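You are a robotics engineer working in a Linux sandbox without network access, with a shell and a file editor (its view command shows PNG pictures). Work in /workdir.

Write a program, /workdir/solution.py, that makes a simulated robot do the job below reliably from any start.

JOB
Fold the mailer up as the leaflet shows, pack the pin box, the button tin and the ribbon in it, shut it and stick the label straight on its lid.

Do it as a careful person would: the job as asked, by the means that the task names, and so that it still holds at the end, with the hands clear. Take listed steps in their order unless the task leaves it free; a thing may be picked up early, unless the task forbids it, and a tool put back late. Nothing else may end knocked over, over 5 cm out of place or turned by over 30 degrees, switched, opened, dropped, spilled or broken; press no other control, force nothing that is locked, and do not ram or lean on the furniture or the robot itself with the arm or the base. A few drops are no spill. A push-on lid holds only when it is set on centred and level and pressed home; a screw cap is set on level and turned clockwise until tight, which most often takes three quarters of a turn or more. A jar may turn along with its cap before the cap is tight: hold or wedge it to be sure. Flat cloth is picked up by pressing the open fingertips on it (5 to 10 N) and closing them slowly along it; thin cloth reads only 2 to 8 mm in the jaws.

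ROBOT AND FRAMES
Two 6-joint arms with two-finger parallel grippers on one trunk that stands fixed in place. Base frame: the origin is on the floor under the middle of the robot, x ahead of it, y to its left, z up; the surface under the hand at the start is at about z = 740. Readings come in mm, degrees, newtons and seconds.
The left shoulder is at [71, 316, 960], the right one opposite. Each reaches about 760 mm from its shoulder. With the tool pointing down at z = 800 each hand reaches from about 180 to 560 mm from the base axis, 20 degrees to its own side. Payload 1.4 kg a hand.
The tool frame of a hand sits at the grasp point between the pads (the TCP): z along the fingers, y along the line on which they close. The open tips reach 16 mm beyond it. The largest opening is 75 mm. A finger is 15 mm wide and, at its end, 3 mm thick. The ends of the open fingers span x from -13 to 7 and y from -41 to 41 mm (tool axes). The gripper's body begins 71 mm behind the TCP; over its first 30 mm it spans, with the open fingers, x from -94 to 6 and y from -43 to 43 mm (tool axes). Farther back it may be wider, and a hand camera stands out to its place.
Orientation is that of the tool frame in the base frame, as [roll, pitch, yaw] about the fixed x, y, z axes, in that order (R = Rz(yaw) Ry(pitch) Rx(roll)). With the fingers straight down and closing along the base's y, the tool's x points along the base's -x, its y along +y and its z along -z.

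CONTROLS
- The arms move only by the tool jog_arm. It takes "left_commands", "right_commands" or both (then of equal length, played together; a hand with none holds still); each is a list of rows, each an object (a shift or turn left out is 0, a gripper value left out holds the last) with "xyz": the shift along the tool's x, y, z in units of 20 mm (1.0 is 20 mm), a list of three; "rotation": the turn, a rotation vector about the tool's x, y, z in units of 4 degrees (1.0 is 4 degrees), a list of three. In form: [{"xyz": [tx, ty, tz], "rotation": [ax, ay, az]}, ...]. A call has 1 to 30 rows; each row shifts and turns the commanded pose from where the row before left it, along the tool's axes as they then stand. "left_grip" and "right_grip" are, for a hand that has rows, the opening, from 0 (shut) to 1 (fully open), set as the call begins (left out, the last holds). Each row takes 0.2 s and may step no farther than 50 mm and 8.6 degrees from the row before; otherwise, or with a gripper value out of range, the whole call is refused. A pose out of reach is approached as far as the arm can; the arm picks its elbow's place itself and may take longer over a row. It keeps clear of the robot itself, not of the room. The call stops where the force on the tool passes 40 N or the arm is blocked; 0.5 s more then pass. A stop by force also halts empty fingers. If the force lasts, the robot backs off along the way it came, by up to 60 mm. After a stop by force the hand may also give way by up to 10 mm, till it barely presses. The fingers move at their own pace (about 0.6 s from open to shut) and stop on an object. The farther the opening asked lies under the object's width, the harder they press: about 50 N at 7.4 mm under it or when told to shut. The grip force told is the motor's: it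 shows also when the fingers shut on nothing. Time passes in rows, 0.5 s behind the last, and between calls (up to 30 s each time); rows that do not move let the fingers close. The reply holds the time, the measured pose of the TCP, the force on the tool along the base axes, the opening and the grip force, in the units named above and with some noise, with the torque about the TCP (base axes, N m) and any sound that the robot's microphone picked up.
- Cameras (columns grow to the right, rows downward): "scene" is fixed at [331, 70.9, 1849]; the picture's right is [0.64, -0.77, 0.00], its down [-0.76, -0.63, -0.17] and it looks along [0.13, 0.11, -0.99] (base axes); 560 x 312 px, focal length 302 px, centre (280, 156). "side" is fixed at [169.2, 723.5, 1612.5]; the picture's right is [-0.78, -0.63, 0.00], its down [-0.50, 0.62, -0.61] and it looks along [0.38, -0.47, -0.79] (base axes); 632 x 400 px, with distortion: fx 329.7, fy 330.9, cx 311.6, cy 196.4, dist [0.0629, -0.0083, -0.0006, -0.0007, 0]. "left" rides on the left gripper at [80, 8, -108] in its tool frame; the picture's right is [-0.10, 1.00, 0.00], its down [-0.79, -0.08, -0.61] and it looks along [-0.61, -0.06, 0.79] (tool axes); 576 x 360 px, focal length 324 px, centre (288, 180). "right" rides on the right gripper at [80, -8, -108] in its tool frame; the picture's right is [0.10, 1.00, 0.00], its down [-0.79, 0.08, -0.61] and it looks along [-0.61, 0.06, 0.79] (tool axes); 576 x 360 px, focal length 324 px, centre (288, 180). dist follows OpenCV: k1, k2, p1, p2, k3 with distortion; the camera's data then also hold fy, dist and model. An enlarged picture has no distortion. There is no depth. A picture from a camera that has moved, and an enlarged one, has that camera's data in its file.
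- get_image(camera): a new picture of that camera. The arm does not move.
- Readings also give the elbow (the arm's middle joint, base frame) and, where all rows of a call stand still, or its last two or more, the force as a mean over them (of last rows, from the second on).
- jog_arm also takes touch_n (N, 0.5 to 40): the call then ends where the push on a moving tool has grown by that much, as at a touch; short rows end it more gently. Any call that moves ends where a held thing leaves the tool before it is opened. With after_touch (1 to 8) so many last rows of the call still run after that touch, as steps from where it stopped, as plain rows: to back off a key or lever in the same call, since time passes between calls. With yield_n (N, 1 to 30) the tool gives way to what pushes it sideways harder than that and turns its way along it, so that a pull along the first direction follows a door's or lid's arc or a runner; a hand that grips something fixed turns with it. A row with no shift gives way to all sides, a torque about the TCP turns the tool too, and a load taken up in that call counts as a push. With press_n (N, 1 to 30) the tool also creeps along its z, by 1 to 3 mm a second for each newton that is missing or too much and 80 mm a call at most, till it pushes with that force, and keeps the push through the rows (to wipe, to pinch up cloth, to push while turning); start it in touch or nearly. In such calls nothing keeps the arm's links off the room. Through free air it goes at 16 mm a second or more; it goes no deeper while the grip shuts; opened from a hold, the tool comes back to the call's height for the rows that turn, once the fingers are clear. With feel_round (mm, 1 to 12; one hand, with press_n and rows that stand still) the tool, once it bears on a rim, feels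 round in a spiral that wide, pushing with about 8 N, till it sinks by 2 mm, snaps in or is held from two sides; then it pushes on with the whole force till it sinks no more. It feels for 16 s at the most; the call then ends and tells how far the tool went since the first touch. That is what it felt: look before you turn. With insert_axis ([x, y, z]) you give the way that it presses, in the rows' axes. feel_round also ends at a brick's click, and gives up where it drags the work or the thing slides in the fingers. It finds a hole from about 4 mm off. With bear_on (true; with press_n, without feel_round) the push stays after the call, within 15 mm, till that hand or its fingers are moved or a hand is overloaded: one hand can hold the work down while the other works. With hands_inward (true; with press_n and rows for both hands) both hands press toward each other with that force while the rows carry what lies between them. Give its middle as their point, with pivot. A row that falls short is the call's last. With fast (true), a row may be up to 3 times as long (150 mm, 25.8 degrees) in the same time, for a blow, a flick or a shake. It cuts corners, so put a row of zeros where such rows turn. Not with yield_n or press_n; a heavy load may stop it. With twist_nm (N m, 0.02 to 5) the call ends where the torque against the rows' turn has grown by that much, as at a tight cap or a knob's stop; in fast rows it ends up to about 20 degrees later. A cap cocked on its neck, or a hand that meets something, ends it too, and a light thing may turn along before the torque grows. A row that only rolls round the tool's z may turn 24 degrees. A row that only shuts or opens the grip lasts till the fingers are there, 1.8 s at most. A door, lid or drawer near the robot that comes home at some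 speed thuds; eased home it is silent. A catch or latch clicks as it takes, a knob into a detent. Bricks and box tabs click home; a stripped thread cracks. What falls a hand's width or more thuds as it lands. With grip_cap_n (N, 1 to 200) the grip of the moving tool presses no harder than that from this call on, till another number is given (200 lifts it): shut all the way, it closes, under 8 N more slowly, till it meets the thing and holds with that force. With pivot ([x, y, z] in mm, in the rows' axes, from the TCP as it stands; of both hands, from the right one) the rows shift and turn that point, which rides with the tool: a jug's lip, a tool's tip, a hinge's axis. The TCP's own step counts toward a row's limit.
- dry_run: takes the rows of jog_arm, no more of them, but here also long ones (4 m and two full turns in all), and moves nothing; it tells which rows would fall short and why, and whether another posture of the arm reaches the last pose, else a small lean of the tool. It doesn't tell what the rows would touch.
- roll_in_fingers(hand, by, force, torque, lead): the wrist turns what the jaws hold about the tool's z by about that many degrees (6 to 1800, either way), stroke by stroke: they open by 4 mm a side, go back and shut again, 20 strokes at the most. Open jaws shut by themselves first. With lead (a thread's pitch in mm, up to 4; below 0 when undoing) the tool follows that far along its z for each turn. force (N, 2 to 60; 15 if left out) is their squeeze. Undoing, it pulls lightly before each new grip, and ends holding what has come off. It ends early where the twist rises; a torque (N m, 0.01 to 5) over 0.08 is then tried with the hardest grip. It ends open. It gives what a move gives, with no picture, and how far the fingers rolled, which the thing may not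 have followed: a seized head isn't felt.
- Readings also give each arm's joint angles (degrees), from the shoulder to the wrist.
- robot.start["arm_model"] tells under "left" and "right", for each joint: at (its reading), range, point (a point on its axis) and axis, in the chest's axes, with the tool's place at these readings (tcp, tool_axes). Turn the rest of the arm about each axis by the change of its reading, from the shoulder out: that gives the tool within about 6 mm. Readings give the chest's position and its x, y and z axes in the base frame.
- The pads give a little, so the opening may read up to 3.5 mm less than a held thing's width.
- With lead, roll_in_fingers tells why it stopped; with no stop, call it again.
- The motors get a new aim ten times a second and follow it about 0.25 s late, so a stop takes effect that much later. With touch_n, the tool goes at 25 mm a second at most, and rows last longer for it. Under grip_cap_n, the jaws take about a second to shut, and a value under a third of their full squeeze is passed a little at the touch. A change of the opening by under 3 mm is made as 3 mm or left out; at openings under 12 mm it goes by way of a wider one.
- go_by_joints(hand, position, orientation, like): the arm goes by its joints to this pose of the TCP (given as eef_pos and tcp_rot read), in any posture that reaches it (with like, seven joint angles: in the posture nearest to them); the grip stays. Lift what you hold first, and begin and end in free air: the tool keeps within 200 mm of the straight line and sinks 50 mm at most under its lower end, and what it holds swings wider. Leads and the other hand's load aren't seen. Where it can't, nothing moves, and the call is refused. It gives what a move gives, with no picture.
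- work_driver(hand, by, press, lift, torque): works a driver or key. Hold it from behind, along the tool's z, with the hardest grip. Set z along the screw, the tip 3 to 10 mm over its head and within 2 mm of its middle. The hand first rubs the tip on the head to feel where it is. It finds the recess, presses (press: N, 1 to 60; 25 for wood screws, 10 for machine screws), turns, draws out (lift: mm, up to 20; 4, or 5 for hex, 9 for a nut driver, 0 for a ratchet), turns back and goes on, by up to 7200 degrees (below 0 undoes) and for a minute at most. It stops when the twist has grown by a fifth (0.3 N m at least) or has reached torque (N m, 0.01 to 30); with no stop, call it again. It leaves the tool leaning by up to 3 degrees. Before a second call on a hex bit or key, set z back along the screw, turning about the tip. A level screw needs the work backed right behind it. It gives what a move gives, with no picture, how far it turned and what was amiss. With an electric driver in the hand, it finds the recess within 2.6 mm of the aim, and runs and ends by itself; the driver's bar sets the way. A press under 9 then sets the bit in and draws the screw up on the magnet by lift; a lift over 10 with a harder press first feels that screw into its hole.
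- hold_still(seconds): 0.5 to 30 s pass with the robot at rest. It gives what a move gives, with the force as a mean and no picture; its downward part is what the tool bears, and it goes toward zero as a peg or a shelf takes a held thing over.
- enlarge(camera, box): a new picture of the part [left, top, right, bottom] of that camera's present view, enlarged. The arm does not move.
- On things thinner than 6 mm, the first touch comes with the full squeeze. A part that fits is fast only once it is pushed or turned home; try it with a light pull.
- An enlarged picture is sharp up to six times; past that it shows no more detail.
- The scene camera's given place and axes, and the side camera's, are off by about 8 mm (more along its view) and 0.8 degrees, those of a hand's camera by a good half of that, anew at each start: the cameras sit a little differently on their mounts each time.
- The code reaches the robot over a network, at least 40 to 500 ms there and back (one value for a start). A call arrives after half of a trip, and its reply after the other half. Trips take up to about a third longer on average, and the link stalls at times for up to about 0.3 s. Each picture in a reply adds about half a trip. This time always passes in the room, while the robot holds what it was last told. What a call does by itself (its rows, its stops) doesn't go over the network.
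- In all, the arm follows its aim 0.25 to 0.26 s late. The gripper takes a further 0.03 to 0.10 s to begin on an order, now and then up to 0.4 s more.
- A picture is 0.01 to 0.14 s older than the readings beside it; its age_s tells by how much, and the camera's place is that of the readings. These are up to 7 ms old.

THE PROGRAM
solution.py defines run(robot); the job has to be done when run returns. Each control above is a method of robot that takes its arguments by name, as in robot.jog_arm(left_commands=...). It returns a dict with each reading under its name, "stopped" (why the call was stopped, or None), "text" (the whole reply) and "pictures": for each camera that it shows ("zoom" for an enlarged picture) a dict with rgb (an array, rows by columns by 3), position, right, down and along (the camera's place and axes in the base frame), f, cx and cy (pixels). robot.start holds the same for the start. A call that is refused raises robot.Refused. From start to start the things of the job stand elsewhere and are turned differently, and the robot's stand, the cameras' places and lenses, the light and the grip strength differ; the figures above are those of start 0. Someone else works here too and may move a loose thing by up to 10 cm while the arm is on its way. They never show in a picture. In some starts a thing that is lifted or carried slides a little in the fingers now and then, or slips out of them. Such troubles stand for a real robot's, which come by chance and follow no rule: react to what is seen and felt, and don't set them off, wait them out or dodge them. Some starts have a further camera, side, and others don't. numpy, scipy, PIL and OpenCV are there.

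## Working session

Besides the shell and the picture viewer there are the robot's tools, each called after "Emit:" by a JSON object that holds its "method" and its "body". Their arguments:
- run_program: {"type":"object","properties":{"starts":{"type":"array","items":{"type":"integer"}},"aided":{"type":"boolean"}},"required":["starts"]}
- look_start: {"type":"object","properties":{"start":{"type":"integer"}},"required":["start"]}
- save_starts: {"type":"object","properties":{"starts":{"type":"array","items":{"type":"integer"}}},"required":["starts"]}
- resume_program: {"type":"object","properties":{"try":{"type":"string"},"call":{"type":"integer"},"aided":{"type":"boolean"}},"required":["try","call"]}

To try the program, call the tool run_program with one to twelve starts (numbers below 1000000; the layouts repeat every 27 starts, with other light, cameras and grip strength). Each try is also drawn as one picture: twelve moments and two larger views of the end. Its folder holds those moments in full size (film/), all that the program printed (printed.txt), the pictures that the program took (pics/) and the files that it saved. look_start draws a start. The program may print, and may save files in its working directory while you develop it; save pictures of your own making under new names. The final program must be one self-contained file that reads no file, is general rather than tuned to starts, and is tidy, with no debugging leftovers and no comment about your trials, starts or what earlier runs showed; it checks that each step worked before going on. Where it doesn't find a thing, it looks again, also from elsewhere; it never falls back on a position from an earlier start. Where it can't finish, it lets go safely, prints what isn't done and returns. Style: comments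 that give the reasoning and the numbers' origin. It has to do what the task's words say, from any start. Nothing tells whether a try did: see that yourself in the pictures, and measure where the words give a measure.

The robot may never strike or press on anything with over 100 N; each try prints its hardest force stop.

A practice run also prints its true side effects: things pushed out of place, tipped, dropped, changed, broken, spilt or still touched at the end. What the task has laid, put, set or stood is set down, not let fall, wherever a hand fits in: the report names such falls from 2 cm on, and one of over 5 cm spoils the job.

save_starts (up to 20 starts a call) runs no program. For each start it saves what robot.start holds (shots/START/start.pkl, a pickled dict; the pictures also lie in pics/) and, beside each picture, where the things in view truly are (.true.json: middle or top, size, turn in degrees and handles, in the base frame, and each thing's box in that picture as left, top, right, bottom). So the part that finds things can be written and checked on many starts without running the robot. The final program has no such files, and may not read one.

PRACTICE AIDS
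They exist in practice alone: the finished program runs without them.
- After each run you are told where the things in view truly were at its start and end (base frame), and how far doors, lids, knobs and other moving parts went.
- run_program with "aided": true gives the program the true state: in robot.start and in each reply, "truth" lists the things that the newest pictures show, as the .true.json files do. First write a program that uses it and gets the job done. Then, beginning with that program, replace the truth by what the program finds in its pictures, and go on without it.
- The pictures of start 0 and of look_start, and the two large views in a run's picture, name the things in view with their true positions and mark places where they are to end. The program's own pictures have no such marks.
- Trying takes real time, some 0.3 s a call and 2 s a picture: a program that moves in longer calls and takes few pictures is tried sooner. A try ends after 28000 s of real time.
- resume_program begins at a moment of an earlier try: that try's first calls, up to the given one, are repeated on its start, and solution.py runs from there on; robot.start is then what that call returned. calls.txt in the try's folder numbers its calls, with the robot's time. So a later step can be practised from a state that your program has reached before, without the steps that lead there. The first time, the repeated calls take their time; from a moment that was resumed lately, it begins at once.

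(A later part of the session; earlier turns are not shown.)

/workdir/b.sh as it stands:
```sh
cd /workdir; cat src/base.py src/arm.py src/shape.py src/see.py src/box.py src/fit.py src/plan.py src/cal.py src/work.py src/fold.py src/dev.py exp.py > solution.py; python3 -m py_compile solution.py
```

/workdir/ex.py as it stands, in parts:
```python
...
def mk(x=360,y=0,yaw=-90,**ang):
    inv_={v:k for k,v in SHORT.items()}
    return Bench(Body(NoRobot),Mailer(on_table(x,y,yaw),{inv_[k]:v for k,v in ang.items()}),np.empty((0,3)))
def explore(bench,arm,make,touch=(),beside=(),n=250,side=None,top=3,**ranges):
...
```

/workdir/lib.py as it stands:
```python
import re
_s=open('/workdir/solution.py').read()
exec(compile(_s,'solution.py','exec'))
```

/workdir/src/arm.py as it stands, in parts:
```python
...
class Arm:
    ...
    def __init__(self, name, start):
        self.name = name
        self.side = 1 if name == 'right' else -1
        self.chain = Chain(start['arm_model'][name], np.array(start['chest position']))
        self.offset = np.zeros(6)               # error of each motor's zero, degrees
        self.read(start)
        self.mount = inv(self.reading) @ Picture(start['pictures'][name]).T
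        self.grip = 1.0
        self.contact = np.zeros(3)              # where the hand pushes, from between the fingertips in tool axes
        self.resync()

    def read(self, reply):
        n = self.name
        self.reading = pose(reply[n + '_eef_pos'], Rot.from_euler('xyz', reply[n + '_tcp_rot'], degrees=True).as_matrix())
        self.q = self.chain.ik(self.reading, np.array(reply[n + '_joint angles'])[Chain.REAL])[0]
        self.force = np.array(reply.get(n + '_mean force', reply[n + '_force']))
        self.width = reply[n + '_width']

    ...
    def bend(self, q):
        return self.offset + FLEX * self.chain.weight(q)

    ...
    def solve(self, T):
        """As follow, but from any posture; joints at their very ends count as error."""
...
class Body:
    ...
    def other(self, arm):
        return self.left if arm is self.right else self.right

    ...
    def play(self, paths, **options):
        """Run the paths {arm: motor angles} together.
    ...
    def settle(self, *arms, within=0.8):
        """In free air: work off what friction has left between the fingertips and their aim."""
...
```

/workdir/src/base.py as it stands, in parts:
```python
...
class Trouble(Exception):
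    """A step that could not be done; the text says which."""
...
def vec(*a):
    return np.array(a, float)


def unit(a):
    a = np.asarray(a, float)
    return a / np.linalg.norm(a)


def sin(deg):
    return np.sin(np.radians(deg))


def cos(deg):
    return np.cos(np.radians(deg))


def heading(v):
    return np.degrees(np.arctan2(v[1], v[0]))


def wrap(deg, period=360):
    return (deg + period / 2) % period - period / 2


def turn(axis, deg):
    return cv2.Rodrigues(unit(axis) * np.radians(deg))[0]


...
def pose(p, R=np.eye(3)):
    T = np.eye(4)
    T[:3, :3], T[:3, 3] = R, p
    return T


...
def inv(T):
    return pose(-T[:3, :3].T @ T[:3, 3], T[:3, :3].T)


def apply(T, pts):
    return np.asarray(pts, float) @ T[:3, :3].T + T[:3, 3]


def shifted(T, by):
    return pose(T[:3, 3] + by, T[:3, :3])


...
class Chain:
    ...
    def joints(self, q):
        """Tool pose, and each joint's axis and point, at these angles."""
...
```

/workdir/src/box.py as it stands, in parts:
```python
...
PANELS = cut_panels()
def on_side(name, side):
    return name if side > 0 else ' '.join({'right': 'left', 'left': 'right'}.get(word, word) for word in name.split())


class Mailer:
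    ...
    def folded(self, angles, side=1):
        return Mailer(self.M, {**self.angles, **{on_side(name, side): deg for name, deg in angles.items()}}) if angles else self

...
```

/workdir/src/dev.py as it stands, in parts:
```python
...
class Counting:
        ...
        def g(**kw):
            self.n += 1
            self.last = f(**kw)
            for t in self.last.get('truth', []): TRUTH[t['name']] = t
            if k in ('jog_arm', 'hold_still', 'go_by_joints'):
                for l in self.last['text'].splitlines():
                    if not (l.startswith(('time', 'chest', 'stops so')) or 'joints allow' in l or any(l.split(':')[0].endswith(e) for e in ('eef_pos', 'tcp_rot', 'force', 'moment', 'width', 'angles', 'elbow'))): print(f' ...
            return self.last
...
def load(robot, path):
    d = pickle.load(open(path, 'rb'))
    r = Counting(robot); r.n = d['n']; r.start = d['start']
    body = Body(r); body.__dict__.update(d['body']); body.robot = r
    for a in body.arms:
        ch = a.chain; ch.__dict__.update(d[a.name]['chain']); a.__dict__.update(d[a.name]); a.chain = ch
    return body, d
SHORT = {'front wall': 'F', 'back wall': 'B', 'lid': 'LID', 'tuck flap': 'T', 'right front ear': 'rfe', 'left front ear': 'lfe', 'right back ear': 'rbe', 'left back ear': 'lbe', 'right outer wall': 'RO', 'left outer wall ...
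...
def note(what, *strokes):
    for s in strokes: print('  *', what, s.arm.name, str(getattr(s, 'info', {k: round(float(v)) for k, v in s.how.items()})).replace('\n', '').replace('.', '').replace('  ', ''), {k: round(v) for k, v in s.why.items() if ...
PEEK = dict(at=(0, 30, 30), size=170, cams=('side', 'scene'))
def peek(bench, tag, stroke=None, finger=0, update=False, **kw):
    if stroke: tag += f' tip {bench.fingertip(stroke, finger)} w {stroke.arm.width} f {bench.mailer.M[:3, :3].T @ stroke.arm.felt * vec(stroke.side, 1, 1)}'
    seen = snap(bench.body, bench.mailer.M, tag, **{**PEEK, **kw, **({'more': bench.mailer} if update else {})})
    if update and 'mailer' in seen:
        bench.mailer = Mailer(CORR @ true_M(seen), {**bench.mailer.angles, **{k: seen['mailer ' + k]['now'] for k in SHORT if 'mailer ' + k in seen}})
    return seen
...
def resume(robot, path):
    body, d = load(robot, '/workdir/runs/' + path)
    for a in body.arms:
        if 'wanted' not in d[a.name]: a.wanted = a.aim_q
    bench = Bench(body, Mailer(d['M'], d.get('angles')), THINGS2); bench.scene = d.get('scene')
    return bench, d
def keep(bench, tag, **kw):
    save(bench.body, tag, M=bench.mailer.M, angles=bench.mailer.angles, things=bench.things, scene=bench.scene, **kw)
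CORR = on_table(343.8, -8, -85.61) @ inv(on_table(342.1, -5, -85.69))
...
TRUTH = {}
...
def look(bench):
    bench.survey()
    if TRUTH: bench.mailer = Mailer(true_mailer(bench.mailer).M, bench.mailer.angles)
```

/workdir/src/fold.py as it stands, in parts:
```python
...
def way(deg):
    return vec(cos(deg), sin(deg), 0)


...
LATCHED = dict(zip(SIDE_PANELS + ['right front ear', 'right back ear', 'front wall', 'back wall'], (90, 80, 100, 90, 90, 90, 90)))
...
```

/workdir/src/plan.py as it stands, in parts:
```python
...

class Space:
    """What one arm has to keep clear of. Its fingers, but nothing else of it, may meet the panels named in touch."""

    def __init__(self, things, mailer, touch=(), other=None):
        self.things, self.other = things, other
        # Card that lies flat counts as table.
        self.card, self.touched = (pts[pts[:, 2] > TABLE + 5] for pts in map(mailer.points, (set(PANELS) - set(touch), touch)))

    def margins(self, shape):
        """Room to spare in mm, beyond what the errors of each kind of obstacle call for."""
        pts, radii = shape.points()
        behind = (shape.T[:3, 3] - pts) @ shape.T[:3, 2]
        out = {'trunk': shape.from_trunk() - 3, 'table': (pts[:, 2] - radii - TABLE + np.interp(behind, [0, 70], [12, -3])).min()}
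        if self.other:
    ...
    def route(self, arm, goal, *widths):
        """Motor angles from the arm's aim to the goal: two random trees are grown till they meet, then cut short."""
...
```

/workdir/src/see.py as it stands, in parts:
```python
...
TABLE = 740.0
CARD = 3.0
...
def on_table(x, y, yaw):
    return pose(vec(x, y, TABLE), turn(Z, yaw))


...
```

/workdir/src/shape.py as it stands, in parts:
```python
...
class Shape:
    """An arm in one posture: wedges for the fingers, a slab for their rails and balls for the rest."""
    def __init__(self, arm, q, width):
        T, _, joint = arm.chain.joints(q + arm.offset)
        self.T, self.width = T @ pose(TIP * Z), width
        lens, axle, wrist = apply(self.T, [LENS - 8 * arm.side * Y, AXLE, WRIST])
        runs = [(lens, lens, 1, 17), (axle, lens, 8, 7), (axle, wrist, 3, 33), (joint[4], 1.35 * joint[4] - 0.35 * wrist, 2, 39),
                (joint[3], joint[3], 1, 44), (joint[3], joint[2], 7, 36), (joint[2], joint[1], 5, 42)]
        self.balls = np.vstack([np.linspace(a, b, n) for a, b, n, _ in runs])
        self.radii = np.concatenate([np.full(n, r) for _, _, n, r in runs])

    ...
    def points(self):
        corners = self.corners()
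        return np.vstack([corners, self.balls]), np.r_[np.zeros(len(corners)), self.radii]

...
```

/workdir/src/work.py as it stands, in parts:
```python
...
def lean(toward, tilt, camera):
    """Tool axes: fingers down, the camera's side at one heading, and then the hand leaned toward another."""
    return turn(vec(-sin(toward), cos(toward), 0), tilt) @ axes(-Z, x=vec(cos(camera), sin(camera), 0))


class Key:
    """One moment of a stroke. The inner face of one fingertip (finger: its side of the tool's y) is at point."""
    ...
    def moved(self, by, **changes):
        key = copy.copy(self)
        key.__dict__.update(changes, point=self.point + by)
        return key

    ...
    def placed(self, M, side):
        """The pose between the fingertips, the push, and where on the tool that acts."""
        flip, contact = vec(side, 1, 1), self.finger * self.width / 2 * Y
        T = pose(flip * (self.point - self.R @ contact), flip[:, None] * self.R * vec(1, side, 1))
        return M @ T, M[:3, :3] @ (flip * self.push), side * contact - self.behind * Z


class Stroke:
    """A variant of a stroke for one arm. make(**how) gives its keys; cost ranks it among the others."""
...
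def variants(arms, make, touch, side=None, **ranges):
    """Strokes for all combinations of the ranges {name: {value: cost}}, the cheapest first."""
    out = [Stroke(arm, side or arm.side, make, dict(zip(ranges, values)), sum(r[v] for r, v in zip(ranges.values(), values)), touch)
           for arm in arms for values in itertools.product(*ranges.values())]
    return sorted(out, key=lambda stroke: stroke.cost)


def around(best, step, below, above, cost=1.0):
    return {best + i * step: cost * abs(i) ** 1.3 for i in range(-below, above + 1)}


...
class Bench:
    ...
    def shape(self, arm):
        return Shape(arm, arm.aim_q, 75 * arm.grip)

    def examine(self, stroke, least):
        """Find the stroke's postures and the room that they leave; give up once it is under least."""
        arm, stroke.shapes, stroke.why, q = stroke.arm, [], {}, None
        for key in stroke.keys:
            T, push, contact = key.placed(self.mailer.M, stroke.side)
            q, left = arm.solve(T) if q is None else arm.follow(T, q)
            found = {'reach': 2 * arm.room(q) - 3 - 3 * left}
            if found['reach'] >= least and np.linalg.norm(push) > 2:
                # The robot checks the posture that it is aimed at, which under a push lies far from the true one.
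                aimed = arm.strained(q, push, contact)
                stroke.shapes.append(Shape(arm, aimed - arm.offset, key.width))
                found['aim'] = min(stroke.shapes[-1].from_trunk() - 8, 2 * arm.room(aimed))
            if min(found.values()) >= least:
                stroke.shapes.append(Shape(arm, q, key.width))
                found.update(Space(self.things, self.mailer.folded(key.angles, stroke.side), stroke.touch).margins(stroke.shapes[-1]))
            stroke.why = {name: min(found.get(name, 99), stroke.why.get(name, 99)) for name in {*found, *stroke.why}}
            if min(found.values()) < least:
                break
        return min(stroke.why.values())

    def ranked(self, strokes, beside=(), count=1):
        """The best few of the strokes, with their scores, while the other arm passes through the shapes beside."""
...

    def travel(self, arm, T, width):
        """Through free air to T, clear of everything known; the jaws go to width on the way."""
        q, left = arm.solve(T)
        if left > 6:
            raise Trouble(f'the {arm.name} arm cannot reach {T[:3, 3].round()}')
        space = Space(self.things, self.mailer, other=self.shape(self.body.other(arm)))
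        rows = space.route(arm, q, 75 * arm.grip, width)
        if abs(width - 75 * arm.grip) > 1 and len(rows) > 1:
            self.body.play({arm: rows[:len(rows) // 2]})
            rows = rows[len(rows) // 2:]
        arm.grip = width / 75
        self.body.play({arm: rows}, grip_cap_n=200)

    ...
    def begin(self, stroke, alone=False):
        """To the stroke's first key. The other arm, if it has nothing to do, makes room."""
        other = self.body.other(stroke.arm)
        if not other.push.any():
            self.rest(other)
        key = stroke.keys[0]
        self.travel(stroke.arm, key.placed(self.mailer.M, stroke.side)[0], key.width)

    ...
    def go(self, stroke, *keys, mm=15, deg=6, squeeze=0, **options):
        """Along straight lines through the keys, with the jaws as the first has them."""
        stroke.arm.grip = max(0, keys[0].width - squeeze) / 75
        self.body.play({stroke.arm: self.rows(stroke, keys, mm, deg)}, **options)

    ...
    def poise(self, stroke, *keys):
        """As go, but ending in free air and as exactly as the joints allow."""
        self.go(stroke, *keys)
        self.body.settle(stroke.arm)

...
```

```bash
cd /workdir && python3 - <<'E'
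import re
p='src/plan.py'; s=open(p).read()
s=s.replace('''class Space:
    """What one arm has to keep clear of. Its fingers, but nothing else of it, may meet the panels named in touch."""

    def __init__(self, things, mailer, touch=(), other=None):
        self.things, self.other = things, other
''','''class Thing:
    """A block, or a round thing, that stands at the pose T of its foot. The arms keep berth mm away from it."""

    def __init__(self, T, size, berth=10):
        self.T, self.size = T, vec(*size)
        half = np.maximum(self.size / 2 + berth - 10, 1)
        grid = np.array(list(itertools.product(*[np.linspace(-1, 1, int(h / 6) + 3) for h in half])))
        grid = grid[np.abs(grid).max(1) == 1]
        if size[0] == size[1]:
            grid[:, :2] /= np.maximum(1, np.linalg.norm(grid[:, :2], axis=1, keepdims=True))
        self.points = apply(T, grid * half + self.size / 2 * Z)


class Space:
    """What one arm has to keep clear of. Its fingers, but nothing else of it, may meet what is named in touch."""

    def __init__(self, things, mailer, touch=(), other=None):
        self.things, self.other = np.vstack([np.empty((0, 3))] + [thing.points for name, thing in things.items() if name not in touch]), other
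''')
s=s.replace('''        self.card, self.touched = (pts[pts[:, 2] > TABLE + 5] for pts in map(mailer.points, (set(PANELS) - set(touch), touch)))
''','''        self.card, self.touched = (pts[pts[:, 2] > TABLE + 5] for pts in map(mailer.points, (set(PANELS) - set(touch), set(PANELS) & set(touch))))
        self.touched = np.vstack([self.touched] + [thing.points for name, thing in things.items() if name in touch])
''')
open(p,'w').write(s)
p='src/shape.py'; s=open(p).read()
s=s.replace('''        self.balls = np.vstack([np.linspace''','''        runs += [(self.T[:3, 3], apply(self.T, arm.load * Z), 3, 30)] if arm.load else []
        self.balls = np.vstack([np.linspace''')
open(p,'w').write(s)
p='src/arm.py'; s=open(p).read()
s=s.replace('''        self.grip = 1.0
''','''        self.grip = 1.0
        self.load = 0                           # how far beyond the fingertips the middle of a carried thing lies
''')
open(p,'w').write(s)
p='src/work.py'; s=open(p).read()
s=s.replace('''    def travel(self, arm, T, width):
        """Through free air to T, clear of everything known; the jaws go to width on the way."""
''','''    def bring(self, stroke, load):
        """To the stroke's first key, with something in the jaws."""
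        arm, key = stroke.arm, stroke.keys[0]
        arm.load = load
        try:
            space = Space(self.things, self.mailer, other=self.shape(self.body.other(arm)))
            self.body.play({arm: space.route(arm, arm.solve(key.placed(self.mailer.M, stroke.side)[0])[0], key.width, key.width)})
        finally:
            arm.load = 0

    def travel(self, arm, T, width):
        """Through free air to T, clear of everything known; the jaws go to width on the way."""
''')
open(p,'w').write(s)
p='src/dev.py'; s=open(p).read()
s=re.sub(r"THINGS2 = .*\n", '''def true_things(th, C=np.eye(4)):
    at = lambda n, z=0: C @ shifted(on_table(*th[n]['centre'][:2], th[n]['yaw']), z * Z)
    out = {n: Thing(at(n, 8), ITEMS[n], 3) for n in ITEMS}
    a, b = (vec(*th[n]['centre']) for n in ('button tin', 'ribbon'))
    out['board'] = Thing(C @ on_table(*(a + b)[:2] / 2, heading(b - a) + 90), (100, 230, 8), 4)
    out['feeder'] = Thing(at('label') @ pose(43 * Y), (120, 118, 75))
    return out
def things_of(i, C=np.eye(4)):
    import json, glob
    return true_things({t['name']: t for t in json.load(open(glob.glob(f'/workdir/shots/{i}/pics/*scene.true.json')[0]))['things']}, C)
''', s)
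s=s.replace("THINGS2)","things_of(2, CORR))").replace("bench.scene = d.get('scene')\n","bench.scene = d.get('scene')\n    if isinstance(d.get('things'), dict): bench.things = {n: Thing(*v) for n, v in d['things'].items()}\n")
s=s.replace("things=bench.things,","things={n: (t.T, t.size, t.berth) for n, t in bench.things.items()},")
open(p,'w').write(s)
p='src/plan.py'; s=open(p).read()
s=s.replace("self.T, self.size = T, vec(*size)","self.T, self.size, self.berth = T, vec(*size), berth")
open(p,'w').write(s)
s=open('ex.py').read().replace("np.empty((0,3)))","{})"); open('ex.py','w').write(s)
E
cat > src/pack.py <<'E'


# ---------------------------------------------------------------------------------------------- packing

ITEMS = {'pin box': (56, 36, 16), 'button tin': (45, 45, 16), 'ribbon': (48, 48, 16)}
GENTLE = 9              # N; several times what these things weigh, and far from denting them


def clasp(foot, toward, tilt, width):
    """The jaws lie level around a thing whose foot is at this place, their tips 2 mm above what it stands on."""
    return Key(foot + (2 + 6 * sin(abs(tilt))) * Z + (2 - 6 * sin(tilt)) * way(toward), lean(toward, tilt, toward), width)


def pick_strokes(bench, name):
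    T, size = inv(bench.mailer.M) @ bench.things[name].T, ITEMS[name]

    def make(turned, tilt):
        key = clasp(T[:3, 3], heading(T[:, 0]) + turned, tilt, size[turned % 180 == 0])
        opened = key.moved(0, width=min(75, key.width + 24))
        return [opened.moved(45 * Z), opened, key, key.moved(45 * Z)]

    turns = dict.fromkeys(range(0, 360, 20), 0) if size[0] == size[1] else {0: 0, 180: 0, 90: 2, 270: 2}
    return variants(bench.body.arms, make, [name, 'board'], side=1, turned=turns, tilt=around(12, 6, 7, 7, 0.3))


def put_strokes(name, pick, places, room):
    """Ways to set down what pick has taken, at places {(u, v, z): cost}. It may land on an edge and settle by 10 degrees."""
    width, turned = pick.keys[2].width, pick.how['turned']

    def make(place, toward, tilt):
        key = clasp(vec(*place), toward, tilt, width)
        out = (room - place[2]) * unit(Z - 2 * key.R[:, 2]) / cos(2 * tilt / 3)
        return [key.moved(out), key.moved(out / 2), key.moved(out / 8), key] + [key.moved(t * out, width=width + 6) for t in (0, 0.5, 1)]

    # In the mailer the pin box has to lie front to back, or the other two would not fit beside it.
    headings = {90 + turned + half + off: abs(off) / 3 for half in (0, 180) for off in (0, -7, 7)} if name == 'pin box' and room > 60 else dict.fromkeys(range(0, 360, 15), 0)
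    return variants([pick.arm], make, [name], side=1, place=places, toward=headings, tilt=around(pick.how['tilt'], 5, 2, 2, 1.5))


def slots(bench, name):
    """Side by side, the pin box in the middle; this leaves room for the lid's wings and flap."""
    packed = [apply(inv(bench.mailer.M), bench.things[other].T[:3, 3]) for other in ITEMS if other != name]
    return {(u + du, v, CARD): abs(du) / 3 + abs(v - 3) / 8 for u in ([0] if name == 'pin box' else [-48, 48]) for du in (0, ) for v in (-3, 3, 9)
            if all(np.hypot(p[0] - u, p[1]) > 30 for p in packed)}


def spots_on_table(bench, name):
    """Free places between a thing and the mailer, to take it anew there."""
    start = apply(inv(bench.mailer.M), bench.things[name].T[:3, 3]) * vec(1, 1, 0)
    taken = np.vstack([thing.points for other, thing in bench.things.items() if other != name] + [bench.mailer.points(PANELS)])
    spots = [t * start + (1 - t) * vec(np.sign(start[0]) * u, 0, 0) for t in (0.1, 0.3, 0.5) for u in (140, 200)]
    return {tuple(spot): 0 for spot in spots if np.linalg.norm((taken - apply(bench.mailer.M, spot))[:, :2], axis=1).min() > 50}


def choose_transfer(bench, name, places, room):
    """The best pick and put. Picks that hold the thing alike share their puts, so only the best of them counts."""
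    best, tried = None, set()
    for score, pick in bench.ranked(pick_strokes(bench, name), count=200):
        alike = pick.arm, pick.how['tilt'], pick.keys[2].width
        if alike not in tried and not (best and score >= best[0]):
            tried.add(alike)
            for extra, put in bench.ranked(put_strokes(name, pick, places, room)):
                if not best or score + extra < best[0]:
                    best = score + extra, pick, put
    return best if best and best[0] < 22 else None


def pack(bench, name):
    found = choose_transfer(bench, name, slots(bench, name), 85) or choose_transfer(bench, name, spots_on_table(bench, name), 40)
    if not found:
        raise Trouble(f'no hand has room to pack the {name}')
    _, pick, put = found
    note(f'{name} {found[0]:.0f}', pick, put)
    above, around_it, shut, lifted = pick.keys
    bench.begin(pick)
    bench.poise(pick, around_it); peek(bench, f'around {around_it.point}', pick, cams=(pick.arm.name,))
    bench.go(pick, *[shut] * 7, squeeze=75, grip_cap_n=GENTLE)
    bench.go(pick, lifted, squeeze=75); peek(bench, 'lifted', pick, cams=(pick.arm.name,))
    del bench.things[name]
    bench.bring(put, 1)
    keys = put.keys
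    bench.body.settle(put.arm)
    bench.go(put, *keys[1:3], squeeze=75)
    bench.body.settle(put.arm)
    bench.go(put, *[keys[3].moved(-2 * Z, push=-1.5 * Z)] * 2, mm=4, squeeze=75); peek(bench, f'down {keys[3].point}', put)
    bench.go(put, *[keys[4].moved(-2 * Z, push=-1.5 * Z)] * 3, *keys[5:])
    bench.things[name] = Thing(bench.mailer.M @ pose(put.how['place'], turn(Z, put.how['toward'] - pick.how['turned'])), ITEMS[name], 3)
E
sed -i 's/fold,dev/fold,pack,lid,dev/; s#src/fold.py#src/fold.py src/pack.py src/lid.py#' b.sh; touch src/lid.py; cat b.sh
python3 - <<'E'
p='/workdir/src/dev.py'; s=open(p).read()
s=s.replace("{k: round(float(v)) for k, v in s.how.items()}","{k: np.round(v).astype(int).tolist() for k, v in s.how.items()}")
open(p,'w').write(s)
E
sh b.sh
cat > t.py <<'E'
from ex import *
import time
BOX={on_side(k,s):v for k,v in LATCHED.items() for s in (1,-1)}
for i in (2,0,10,12,22,24,7):
    b=mk(390,-25 if i!=12 else -120,-90); b.mailer=b.mailer.folded(BOX); b.things=things_of(i); print('layout',i)
    for name in ITEMS:
      for k in range(2):
        t0=time.time()
        f=choose_transfer(b,name,slots(b,name),85); g=f or choose_transfer(b,name,spots_on_table(b,name),40)
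        if not g: print('NONE',name); break
        note(f'{name} {g[0]:.0f} {time.time()-t0:.0f}s',g[1],g[2]); _,pick,put=g
        b.things[name] = Thing(b.mailer.M @ pose(put.how['place'], turn(Z, put.how['toward'] - pick.how['turned'])), ITEMS[name], 3)
        if f: break
E
python3 t.py
```

```text
cd /workdir; cat src/base.py src/arm.py src/shape.py src/see.py src/box.py src/fit.py src/plan.py src/cal.py src/work.py src/fold.py src/pack.py src/lid.py src/dev.py exp.py > solution.py; python3 -m py_compile solution.py
Still running in the background as job /tmp/bash_jobs.1000/266df529e38b (pid 6394).
```

```bash
cd /workdir && cat /tmp/bash_jobs.1000/266df529e38b/stdout; kill -INT -- -$(cat /tmp/bash_jobs.1000/266df529e38b/pid); sleep 2; kill -- -$(cat /tmp/bash_jobs.1000/266df529e38b/pid); cat /tmp/bash_jobs.1000/266df529e38b/stdout | cut -c1-170
```

```text
cd /workdir; cat src/base.py src/arm.py src/shape.py src/see.py src/box.py src/fit.py src/plan.py src/cal.py src/work.py src/fold.py src/pack.py src/lid.py src/dev.py exp.py > solution.py; python3 -m py_compile solution.py
layout 2
  * pin box 4 8s left {'turned': 0, 'tilt': 36} {}
  * pin box 4 8s left {'place': [0, 3, 3], 'toward': 270, 'tilt': 36} {'card': 5}
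  * button tin 9 47s left {'turned': 0, 'tilt': 42} {}
  * button tin 9 47s left {'place': [48, 9, 3], 'toward': 255, 'tilt': 42} {'card': -1, 'things': 2}
  * ribbon 12 31s right {'turned': 60, 'tilt': 42} {'reach': 11}
  * ribbon 12 31s right {'place': [-48, 9, 3], 'toward': 285, 'tilt': 42} {'card': -2, 'things': 0}
layout 0
  * pin box 2 4s left {'turned': 270, 'tilt': 12} {'reach': 10}
  * pin box 2 4s left {'place': [-226, 20, 0], 'toward': 0, 'tilt': 12} {'card': 15}
  * pin box 4 6s left {'turned': 180, 'tilt': 36} {}
  * pin box 4 6s left {'place': [0, 3, 3], 'toward': 270, 'tilt': 36} {'card': 5}
  * button tin 9 47s left {'turned': 0, 'tilt': 42} {}
  * button tin 9 47s left {'place': [48, 9, 3], 'toward': 255, 'tilt': 42} {'card': -1, 'things': 2}
  * ribbon 20 12s left {'turned': 260, 'tilt': 30} {'reach': 14}
  * ribbon 20 12s left {'place': [-48, -3, 3], 'toward': 285, 'tilt': 30} {'card': -6, 'things': -6}
layout 10
  * pin box 2 4s left {'turned': 270, 'tilt': 18} {}
  * pin box 2 4s left {'place': [-204, 21, 0], 'toward': 270, 'tilt': 18} {}
  * pin box 4 7s left {'turned': 180, 'tilt': 36} {}
  * pin box 4 7s left {'place': [0, 3, 3], 'toward': 270, 'tilt': 36} {'card': 5}
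  * button tin 9 52s left {'turned': 200, 'tilt': 42} {}
  * button tin 9 52s left {'place': [48, 9, 3], 'toward': 255, 'tilt': 42} {'card': -1, 'things': 2}
  * ribbon 20 12s left {'turned': 220, 'tilt': 36} {}
  * ribbon 20 12s left {'place': [-48, -3, 3], 'toward': 285, 'tilt': 36} {'card': -4, 'things': -6}
layout 12
  * pin box 4 4s left {'turned': 180, 'tilt': 36} {'things': 13}
  * pin box 4 4s left {'place': [0, 3, 3], 'toward': 270, 'tilt': 36} {'card': 5}
  * button tin 8 69s right {'turned': 0, 'tilt': 42} {}
  * button tin 8 69s right {'place': [-48, 9, 3], 'toward': 285, 'tilt': 42} {'card': 0, 'things': 0}
  * ribbon 12 11s left {'turned': 200, 'tilt': 42} {}
  * ribbon 12 11s left {'place': [48, 3, 3], 'toward': 255, 'tilt': 42} {'card': -2, 'things': 2}
layout 22
  * pin box 11 3s left {'turned': 0, 'tilt': 54} {'reach': 9, 'table': 11}
  * pin box 11 3s left {'place': [0, 9, 3], 'toward': 270, 'tilt': 44} {'card': 4, 'trunk': 14}
  * button tin 9 36s left {'turned': 0, 'tilt': 42} {}
  * button tin 9 36s left {'place': [48, 9, 3], 'toward': 255, 'tilt': 42} {'card': -1, 'things': 2}
  * ribbon 3 10s left {'turned': 280, 'tilt': 48} {'reach': 14}
  * ribbon 3 10s left {'place': [-205, 36, 0], 'toward': 180, 'tilt': 48} {}
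  * ribbon 12 39s right {'turned': 20, 'tilt': 42} {}
  * ribbon 12 39s right {'place': [-48, 9, 3], 'toward': 285, 'tilt': 42} {'card': -2, 'things': 0}
layout 24
  * pin box 4 9s left {'turned': 0, 'tilt': 36} {}
  * pin box 4 9s left {'place': [0, 3, 3], 'toward': 270, 'tilt': 36} {'card': 5}
  * button tin 9 61s left {'turned': 0, 'tilt': 42} {}
  * button tin 9 61s left {'place': [48, 9, 3], 'toward': 255, 'tilt': 42} {'card': -1, 'things': 2}
  * ribbon 20 27s left {'turned': 0, 'tilt': 30} {}
  * ribbon 20 27s left {'place': [-48, -3, 3], 'toward': 285, 'tilt': 30} {'card': -6, 'things': -6}
layout 7
  * pin box 4 7s left {'turned': 180, 'tilt': 36} {}
  * pin box 4 7s left {'place': [0, 3, 3], 'toward': 270, 'tilt': 36} {'card': 5}
  * button tin 9 50s left {'turned': 120, 'tilt': 42} {}
  * button tin 9 50s left {'place': [48, 9, 3], 'toward': 255, 'tilt': 42} {'card': -1, 'things': 2}
  * ribbon 20 27s left {'turned': 100, 'tilt': 30} {}
  * ribbon 20 27s left {'place': [-48, -3, 3], 'toward': 285, 'tilt': 30} {'card': -6, 'things': -6}
cd /workdir; cat src/base.py src/arm.py src/shape.py src/see.py src/box.py src/fit.py src/plan.py src/cal.py src/work.py src/fold.py src/pack.py src/lid.py src/dev.py exp
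layout 2
  * pin box 4 8s left {'turned': 0, 'tilt': 36} {}
  * pin box 4 8s left {'place': [0, 3, 3], 'toward': 270, 'tilt': 36} {'card': 5}
  * button tin 9 47s left {'turned': 0, 'tilt': 42} {}
  * button tin 9 47s left {'place': [48, 9, 3], 'toward': 255, 'tilt': 42} {'card': -1, 'things': 2}
  * ribbon 12 31s right {'turned': 60, 'tilt': 42} {'reach': 11}
  * ribbon 12 31s right {'place': [-48, 9, 3], 'toward': 285, 'tilt': 42} {'card': -2, 'things': 0}
layout 0
  * pin box 2 4s left {'turned': 270, 'tilt': 12} {'reach': 10}
  * pin box 2 4s left {'place': [-226, 20, 0], 'toward': 0, 'tilt': 12} {'card': 15}
  * pin box 4 6s left {'turned': 180, 'tilt': 36} {}
  * pin box 4 6s left {'place': [0, 3, 3], 'toward': 270, 'tilt': 36} {'card': 5}
  * button tin 9 47s left {'turned': 0, 'tilt': 42} {}
  * button tin 9 47s left {'place': [48, 9, 3], 'toward': 255, 'tilt': 42} {'card': -1, 'things': 2}
  * ribbon 20 12s left {'turned': 260, 'tilt': 30} {'reach': 14}
  * ribbon 20 12s left {'place': [-48, -3, 3], 'toward': 285, 'tilt': 30} {'card': -6, 'things': -6}
layout 10
  * pin box 2 4s left {'turned': 270, 'tilt': 18} {}
  * pin box 2 4s left {'place': [-204, 21, 0], 'toward': 270, 'tilt': 18} {}
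  * pin box 4 7s left {'turned': 180, 'tilt': 36} {}
  * pin box 4 7s left {'place': [0, 3, 3], 'toward': 270, 'tilt': 36} {'card': 5}
  * button tin 9 52s left {'turned': 200, 'tilt': 42} {}
  * button tin 9 52s left {'place': [48, 9, 3], 'toward': 255, 'tilt': 42} {'card': -1, 'things': 2}
  * ribbon 20 12s left {'turned': 220, 'tilt': 36} {}
  * ribbon 20 12s left {'place': [-48, -3, 3], 'toward': 285, 'tilt': 36} {'card': -4, 'things': -6}
layout 12
  * pin box 4 4s left {'turned': 180, 'tilt': 36} {'things': 13}
  * pin box 4 4s left {'place': [0, 3, 3], 'toward': 270, 'tilt': 36} {'card': 5}
  * button tin 8 69s right {'turned': 0, 'tilt': 42} {}
  * button tin 8 69s right {'place': [-48, 9, 3], 'toward': 285, 'tilt': 42} {'card': 0, 'things': 0}
  * ribbon 12 11s left {'turned': 200, 'tilt': 42} {}
  * ribbon 12 11s left {'place': [48, 3, 3], 'toward': 255, 'tilt': 42} {'card': -2, 'things': 2}
layout 22
  * pin box 11 3s left {'turned': 0, 'tilt': 54} {'reach': 9, 'table': 11}
  * pin box 11 3s left {'place': [0, 9, 3], 'toward': 270, 'tilt': 44} {'card': 4, 'trunk': 14}
  * button tin 9 36s left {'turned': 0, 'tilt': 42} {}
  * button tin 9 36s left {'place': [48, 9, 3], 'toward': 255, 'tilt': 42} {'card': -1, 'things': 2}
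  * ribbon 3 10s left {'turned': 280, 'tilt': 48} {'reach': 14}
  * ribbon 3 10s left {'place': [-205, 36, 0], 'toward': 180, 'tilt': 48} {}
  * ribbon 12 39s right {'turned': 20, 'tilt': 42} {}
  * ribbon 12 39s right {'place': [-48, 9, 3], 'toward': 285, 'tilt': 42} {'card': -2, 'things': 0}
layout 24
  * pin box 4 9s left {'turned': 0, 'tilt': 36} {}
  * pin box 4 9s left {'place': [0, 3, 3], 'toward': 270, 'tilt': 36} {'card': 5}
  * button tin 9 61s left {'turned': 0, 'tilt': 42} {}
  * button tin 9 61s left {'place': [48, 9, 3], 'toward': 255, 'tilt': 42} {'card': -1, 'things': 2}
  * ribbon 20 27s left {'turned': 0, 'tilt': 30} {}
  * ribbon 20 27s left {'place': [-48, -3, 3], 'toward': 285, 'tilt': 30} {'card': -6, 'things': -6}
layout 7
  * pin box 4 7s left {'turned': 180, 'tilt': 36} {}
  * pin box 4 7s left {'place': [0, 3, 3], 'toward': 270, 'tilt': 36} {'card': 5}
  * button tin 9 50s left {'turned': 120, 'tilt': 42} {}
  * button tin 9 50s left {'place': [48, 9, 3], 'toward': 255, 'tilt': 42} {'card': -1, 'things': 2}
  * ribbon 20 27s left {'turned': 100, 'tilt': 30} {}
  * ribbon 20 27s left {'place': [-48, -3, 3], 'toward': 285, 'tilt': 30} {'card': -6, 'things': -6}bash: kill: (-6394) - No such process
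bash: kill: (-6394) - No such process
```

```bash
cd /workdir && cat > t.py <<'E'
from ex import *
BOX={on_side(k,s):v for k,v in LATCHED.items() for s in (1,-1)}
b=mk(390,-25,-90); b.mailer=b.mailer.folded(BOX); L,R=b.body.arms
tilts=range(-36,49,6)
for u,v,w in ((-50,0,54),(50,0,54),(0,0,62)):
    print(u,v,w); print('    ',' '.join(f'{t:4d}' for t in tilts))
    for toward in (0,150,165,180,195,210,240,270,300,330):
        row=[]
        for t in tilts:
            s=Stroke(L,1,lambda:[clasp(vec(u,v,3),toward,t,w)],{},0,()); m=b.examine(s,-9)
            row.append(f'{m:4.0f}' if m>-9 else '   '+min(s.why,key=s.why.get)[0])
        print(f'{toward:4d}',' '.join(row))
E
python3 t.py
```

```text
-50 0 54
      -36  -30  -24  -18  -12   -6    0    6   12   18   24   30   36   42   48
   0    c    c    r    r    r    r    r    r    r    r    r    r    r    r    r
 150    c    c    c    c    c    c    c    c    c    c    c    c    c    c    c
 165    r    c    c    c    c    c    c    c    c    c    c    c    c    c    c
 180    r    r    c    c    c    c    c    c    c    c    c    c    c    c    c
 195    r    r    r    c    c    c    c    c    c    c    c    c    c    c    c
 210    r    r    r    r    c    c    c    c    c    c    c    c    c    c    c
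 240    r    r    r    r    c    c    c    c    c    c    c   -9   -9    c    c
 270    r    r    r    c    c    c    c    c    c    c    c   -6   -8    c    c
 300    c    c    c    c    c    c    c    c    c    c    c    c   -5    c    c
 330    c    c    c    c    c    c    c    c    c    c    c    c    c    c    r
50 0 54
      -36  -30  -24  -18  -12   -6    0    6   12   18   24   30   36   42   48
   0    r    r    r    r    r    r    r    r    r    r    r    r    r    r    r
 150    r    r    r    r    c    c    c    c    c    c    c    c    c    c    c
 165    r    r    r    r    r    c   -8   -7    c    c    c    c    c    c    c
 180    r    r    r    r    r    r   -8   -8    c    c    c    c    c    c    c
 195    r    r    r    r    r    r    c    c    c    c    c    c    c    c    c
 210    r    r    r    r    r    r    c    c    c    c    c    c    c   -8    c
 240    r    r    r    r    r    r    c    c    c    c    c    c   -5   -9    c
 270    r    r    r    r    r    r    c    c    c    c    c   -7   -7   -8    c
 300    r    r    r    c    c    c    c    c    c    c    c    c   -7    c    c
 330    c    c    c    c    c    c    c    c    c    c    c    r    r    r    r
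0 0 62
      -36  -30  -24  -18  -12   -6    0    6   12   18   24   30   36   42   48
   0    r    r    r    r    r    r    r    r    r    r    r    r    r    r    r
 150    r    c    c    c    c    c    c    c    c    c    c    c    c    c    c
 165    r    r    r    c    c    c    c    c    c    c    c    c    c    c    c
 180    r    r    r    r    c    c    c    c    c    c    c    c    c    c    c
 195    r    r    r    r    r    c    c    c    c    c    c    c    c    c    c
 210    r    r    r    r    r    c    c    c    c    c    c    c    c   -9    c
 240    r    r    r    r    r    c    c    c    c    c    c    c   -6    c    c
 270    r    r    r    r    c    c    c    c    c    c    c   -1    7   -0   -7
 300    r    c    c    c    c    c    c    c    c    c    c   -9   -7    c    c
 330    c    c    c    c    c    c    c    c    c    c    c    c    c    r    r
```

```bash
cd /workdir && cat > t.py <<'E'
from ex import *
BOX={on_side(k,s):v for k,v in LATCHED.items() for s in (1,-1)}
b=mk(390,-25,-90); b.mailer=b.mailer.folded(BOX); L,R=b.body.arms
for u,w in ((56,42),(-53,51),(53,51),(3,54)):
    def make(v,toward,tilt,roll):
        k=clasp(vec(u,v,3),toward,tilt,w)
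        return [k.moved(w/2*abs(sin(roll))*Z,R=turn(way(toward),roll)@k.R)]
    print(u,w); explore(b,L,make,side=1,n=150,v=(-8,16),toward=(250,290),tilt=(25,45),roll=(-17,17))
E
time python3 t.py
```

```text
56 42
3 {'v': 6, 'toward': 263, 'tilt': 41, 'roll': 17} {'card': 3}
3 {'v': -5, 'toward': 272, 'tilt': 30, 'roll': 17} {'card': 3}
2 {'v': -4, 'toward': 256, 'tilt': 39, 'roll': 13} {'card': 2}
-53 51
6 {'v': 2, 'toward': 276, 'tilt': 39, 'roll': -11} {'card': 6}
4 {'v': -7, 'toward': 273, 'tilt': 31, 'roll': -11} {'card': 4}
5 {'v': -2, 'toward': 274, 'tilt': 36, 'roll': -11} {'card': 5}
53 51
1 {'v': 7, 'toward': 262, 'tilt': 41, 'roll': 16} {'card': 1}
2 {'v': -8, 'toward': 262, 'tilt': 33, 'roll': 17} {'card': 2}
2 {'v': -3, 'toward': 253, 'tilt': 42, 'roll': 17} {'card': 2}
3 54
8 {'v': 6, 'toward': 270, 'tilt': 39, 'roll': -1} {'card': 8}
8 {'v': 7, 'toward': 272, 'tilt': 40, 'roll': -4} {'card': 8}
8 {'v': 7, 'toward': 272, 'tilt': 41, 'roll': -3} {'card': 8}
real	0m2.971s
user	0m2.916s
sys	0m0.248s
```

```bash
cd /workdir && python3 - <<'E'
p='src/shape.py'; s=open(p).read()
s=s.replace("arm.chain.joints(q + arm.offset)","arm.chain.joints(q + arm.bend(q))"); open(p,'w').write(s)
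p='src/work.py'; s=open(p).read()
s=s.replace("Shape(arm, aimed - arm.offset, key.width)","Shape(arm, aimed - arm.bend(aimed), key.width)"); open(p,'w').write(s)
E
cat > src/pack.py <<'E'


# ---------------------------------------------------------------------------------------------- packing

ITEMS = {'pin box': (56, 36, 16), 'button tin': (45, 45, 16), 'ribbon': (48, 48, 16)}
# Side by side (u), with room for a fingertip between them and for the lid's wings at the ends.
SLOTS = {'pin box': 55, 'button tin': -52, 'ribbon': 4}
GENTLE = 9              # N; several times what these things weigh, and far from denting them


def clasp(foot, toward, tilt, width, roll=0):
    """The jaws around a thing whose foot is at this place, their tips 2 mm above what it stands on."""
    point = (2 + 6 * sin(abs(tilt))) * Z + (2 - 6 * sin(tilt)) * way(toward)
    R = turn(way(toward), roll)
    return Key(foot + R @ point + width / 2 * sin(abs(roll)) * Z, R @ lean(toward, tilt, toward), width)


def picks(bench, name, arms, tilts, turns):
    T, size = inv(bench.mailer.M) @ bench.things[name].T, ITEMS[name]

    def make(turned, tilt):
        key = clasp(T[:3, 3], heading(T[:, 0]) + turned, tilt, size[turned % 180 == 0])
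        opened = key.moved(0, width=min(75, key.width + 24))
        return [opened.moved(45 * Z), opened, key, key.moved(45 * Z)]

    return variants(arms, make, [name, 'board'], side=1, turned=dict.fromkeys(range(0, 360, 15) if size[0] == size[1] else turns, 0), tilt=tilts)


def put_keys(key, out):
    return [key.moved(out), key.moved(0.6 * out), key.moved(0.12 * out), key] + [key.moved(t * out, width=key.width + 6) for t in (0, 0.5, 1)]


def puts_in_mailer(name, arms):
    """Only a hand that leans over the front wall fits in. Near a side wall it leans away from that too, as the fingers
    thicken upward; the thing then lands on its edge and settles by 5 mm."""
    def make(v, tilt, roll):
        key = clasp(vec(SLOTS[name], v, CARD), -90 - roll / 3, tilt, ITEMS[name][1], roll)
        return put_keys(key, 90 * unit(Z - 2 * key.R[:, 2]))

    return variants(arms, make, [name], side=1, v=around(2, 5, 1, 1, 0.3), tilt=around(37, 4, 1, 1, 0.3), roll=around(SLOTS[name] / 4, 3, 1, 1))


def puts_on_table(bench, name, pick):
    """To a free place between the thing and the mailer, and turned so that it can be taken as packing needs it."""
    M = bench.mailer.M
    start = apply(inv(M), bench.things[name].T[:3, 3]) * vec(1, 1, 0)
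    taken = np.vstack([thing.points for other, thing in bench.things.items() if other != name] + [bench.mailer.points(PANELS)])
    spots = [t * start + (1 - t) * vec(np.sign(start[0]) * u, 0, 0) for t in (0.1, 0.3, 0.5) for u in (150, 200, 250)]
    spots = {tuple(spot): 0 for spot in spots if np.linalg.norm((taken - apply(M, spot))[:, :2], axis=1).min() > 55}

    def make(spot, toward):
        return put_keys(clasp(vec(*spot), toward, pick.how['tilt'], pick.keys[2].width), 40 * Z)

    return variants([pick.arm], make, [name], side=1, spot=spots, toward=around(-90, 20, 4, 4) if pick.how['turned'] % 180 == 0 else {-140: 0, -40: 0, -160: 1, -20: 1})


def plan_packing(bench, name):
    """A pick and a put, and whether that is in the mailer."""
    found = []
    for arm in bench.body.arms:
        for first, pick in bench.ranked(picks(bench, name, [arm], around(37, 5, 2, 3, 1.5), (0, 180))):
            found += [(first + second, pick, put, True) for second, put in bench.ranked(puts_in_mailer(name, [arm]))]
    if not found or min(plan[0] for plan in found) > 16:
        for first, pick in bench.ranked(picks(bench, name, bench.body.arms, around(18, 6, 6, 6, 0.3), (0, 90, 180, 270))):
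            found += [(12 + first + second, pick, put, False) for second, put in bench.ranked(puts_on_table(bench, name, pick))]
    if not found:
        raise Trouble(f'no hand has room to pack the {name}')
    return min(found, key=lambda plan: plan[0])[1:]


def pack(bench, name):
    pick, put, inside = plan_packing(bench, name)
    note(name, pick, put)
    above, around_it, shut, lifted = pick.keys
    bench.begin(pick); bench.body.settle(pick.arm); peek(bench, f'above', pick, cams=(pick.arm.name,))
    bench.poise(pick, around_it); peek(bench, f'around {around_it.point}', pick, cams=(pick.arm.name,))
    bench.go(pick, *[shut] * 7, squeeze=75, grip_cap_n=GENTLE)
    bench.go(pick, lifted, squeeze=75); peek(bench, 'lifted', pick, cams=(pick.arm.name,))
    held = inv(shut.placed(bench.mailer.M, 1)[0]) @ bench.things.pop(name).T
    bench.bring(put, 1)
    keys = put.keys
    for key in keys[1:3]:
        bench.go(put, key, squeeze=75)
        bench.body.settle(put.arm)
    bench.go(put, *[keys[3].moved(-2 * Z, push=-1.5 * Z)] * 2, mm=4, squeeze=75); peek(bench, f'down {keys[3].point}', put, cams=('side', put.arm.name))
    bench.go(put, *[keys[4].moved(-2 * Z, push=-1.5 * Z)] * 3, *keys[5:])
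    T = keys[3].placed(bench.mailer.M, 1)[0] @ held
    bench.things[name] = Thing(shifted(on_table(*T[:2, 3], heading(T[:, 0])), inside * CARD * Z), ITEMS[name], 3)
    return inside
E
sh b.sh
cat > t.py <<'E'
from ex import *
import time
BOX={on_side(k,s):v for k,v in LATCHED.items() for s in (1,-1)}
for i in (2,0,10,12,22,24):
    b=mk(390,-25 if i!=12 else -120,-90); b.mailer=b.mailer.folded(BOX); b.things=things_of(i); print('layout',i)
    for name in ITEMS:
      for k in range(2):
        t0=time.time()
        pick,put,f=plan_packing(b,name)
        note(f'{name} {time.time()-t0:.0f}s',pick,put)
        T=put.keys[3].placed(b.mailer.M,1)[0]@inv(pick.keys[2].placed(b.mailer.M,1)[0])@b.things[name].T
        b.things[name] = Thing(shifted(on_table(*T[:2, 3], heading(T[:, 0])), f * CARD * Z), ITEMS[name], 3)
        if f: break
E
timeout 300 python3 t.py
```

```text
layout 2
  * pin box 0s left {'turned': 0, 'tilt': 37} {}
  * pin box 0s left {'v': -3, 'tilt': 33, 'roll': 14} {'card': 3}
  * button tin 1s left {'turned': 0, 'tilt': 37} {}
  * button tin 1s left {'v': -3, 'tilt': 33, 'roll': -13} {'card': 3}
  * ribbon 1s left {'turned': 0, 'tilt': 37} {}
  * ribbon 1s left {'v': 2, 'tilt': 37, 'roll': 1} {'card': 3, 'things': -1}
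layout 0
  * pin box 0s left {'turned': 270, 'tilt': 18} {}
  * pin box 0s left {'spot': [-226, 20, 0], 'toward': -140} {'table': 14, 'card': 14}
  * pin box 0s right {'turned': 0, 'tilt': 37} {'table': 14}
  * pin box 0s right {'v': -3, 'tilt': 33, 'roll': 14} {'card': 3}
  * button tin 1s left {'turned': 0, 'tilt': 37} {}
  * button tin 1s left {'v': -3, 'tilt': 33, 'roll': -13} {'card': 3}
  * ribbon 1s left {'turned': 225, 'tilt': 37} {}
  * ribbon 1s left {'v': 2, 'tilt': 37, 'roll': 1} {'card': 3, 'things': -1}
layout 10
  * pin box 0s left {'turned': 270, 'tilt': 18} {}
  * pin box 0s left {'spot': [-204, 21, 0], 'toward': -40} {'table': 14, 'card': 13}
  * pin box 0s left {'turned': 180, 'tilt': 37} {'table': 14}
  * pin box 0s left {'v': -3, 'tilt': 33, 'roll': 14} {'card': 3}
  * button tin 1s left {'turned': 15, 'tilt': 37} {}
  * button tin 1s left {'v': -3, 'tilt': 33, 'roll': -13} {'card': 3}
  * ribbon 1s left {'turned': 225, 'tilt': 37} {}
  * ribbon 1s left {'v': 7, 'tilt': 37, 'roll': 1} {'card': 4, 'things': -1}
layout 12
  * pin box 0s left {'turned': 180, 'tilt': 37} {}
  * pin box 0s left {'v': -3, 'tilt': 33, 'roll': 14} {'card': 3}
  * button tin 1s right {'turned': 285, 'tilt': 37} {}
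  * button tin 1s right {'v': -3, 'tilt': 33, 'roll': -13} {'card': 3}
  * ribbon 1s left {'turned': 225, 'tilt': 37} {}
  * ribbon 1s left {'v': 7, 'tilt': 37, 'roll': 1} {'card': 4, 'things': 0}
layout 22
  * pin box 1s left {'turned': 270, 'tilt': 36} {'reach': 9}
  * pin box 1s left {'spot': [-210, 30, 0], 'toward': -140} {'table': 14}
  * pin box 0s right {'turned': 0, 'tilt': 37} {'table': 14, 'card': 10}
  * pin box 0s right {'v': -3, 'tilt': 33, 'roll': 14} {'card': 3}
  * button tin 1s left {'turned': 0, 'tilt': 37} {}
  * button tin 1s left {'v': -3, 'tilt': 33, 'roll': -13} {'card': 3}
  * ribbon 2s left {'turned': 285, 'tilt': 47} {'reach': 9}
  * ribbon 2s left {'v': 2, 'tilt': 37, 'roll': 1} {'card': 3, 'things': -1}
layout 24
  * pin box 0s left {'turned': 0, 'tilt': 37} {}
  * pin box 0s left {'v': -3, 'tilt': 33, 'roll': 14} {'card': 3}
  * button tin 1s left {'turned': 0, 'tilt': 37} {}
  * button tin 1s left {'v': -3, 'tilt': 33, 'roll': -13} {'card': 3}
  * ribbon 1s left {'turned': 180, 'tilt': 37} {}
  * ribbon 1s left {'v': 2, 'tilt': 37, 'roll': 1} {'card': 3, 'things': -1}
```

```bash
cd /workdir && cat >> src/dev.py <<'E'
def items(bench):
    M = inv(bench.mailer.M) @ CORR
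    print('    ', ' | '.join(f"{n} {apply(M, TRUTH[n]['centre']).round()} yaw {wrap(TRUTH[n]['yaw'] + heading(M[:, 0])):.0f} tilt {TRUTH[n]['tilt']}" for n in (*ITEMS, 'label') if n in TRUTH))
E
cat > exp.py <<'E'
def run(robot):
    bench, d = resume(robot, '064_start2/box.pkl'); L, R = arms = bench.body.arms
    PEEK.update(cams=('side',), size=130)
    for k in list(SHORT):
        if k not in ('lid', 'tuck flap') and 'wing' not in k: del SHORT[k]
    for name in ITEMS:
        pack(bench, name); items(bench)
    look(bench); items(bench); keep(bench, 'packed')
E
sh b.sh && python3 dry.py
```

```text
  * pin box left {'turned': 0, 'tilt': 37} {}
  * pin box left {'v': -3, 'tilt': 33, 'roll': 14} {'card': 4}
     
  * button tin left {'turned': 0, 'tilt': 37} {}
  * button tin left {'v': -3, 'tilt': 33, 'roll': -13} {'card': 4}
     
  * ribbon right {'turned': 90, 'tilt': 37} {'reach': 10}
  * ribbon right {'v': 7, 'tilt': 37, 'roll': 1} {'card': 5, 'things': -1}
     
     
dry ok 4.6 s
```

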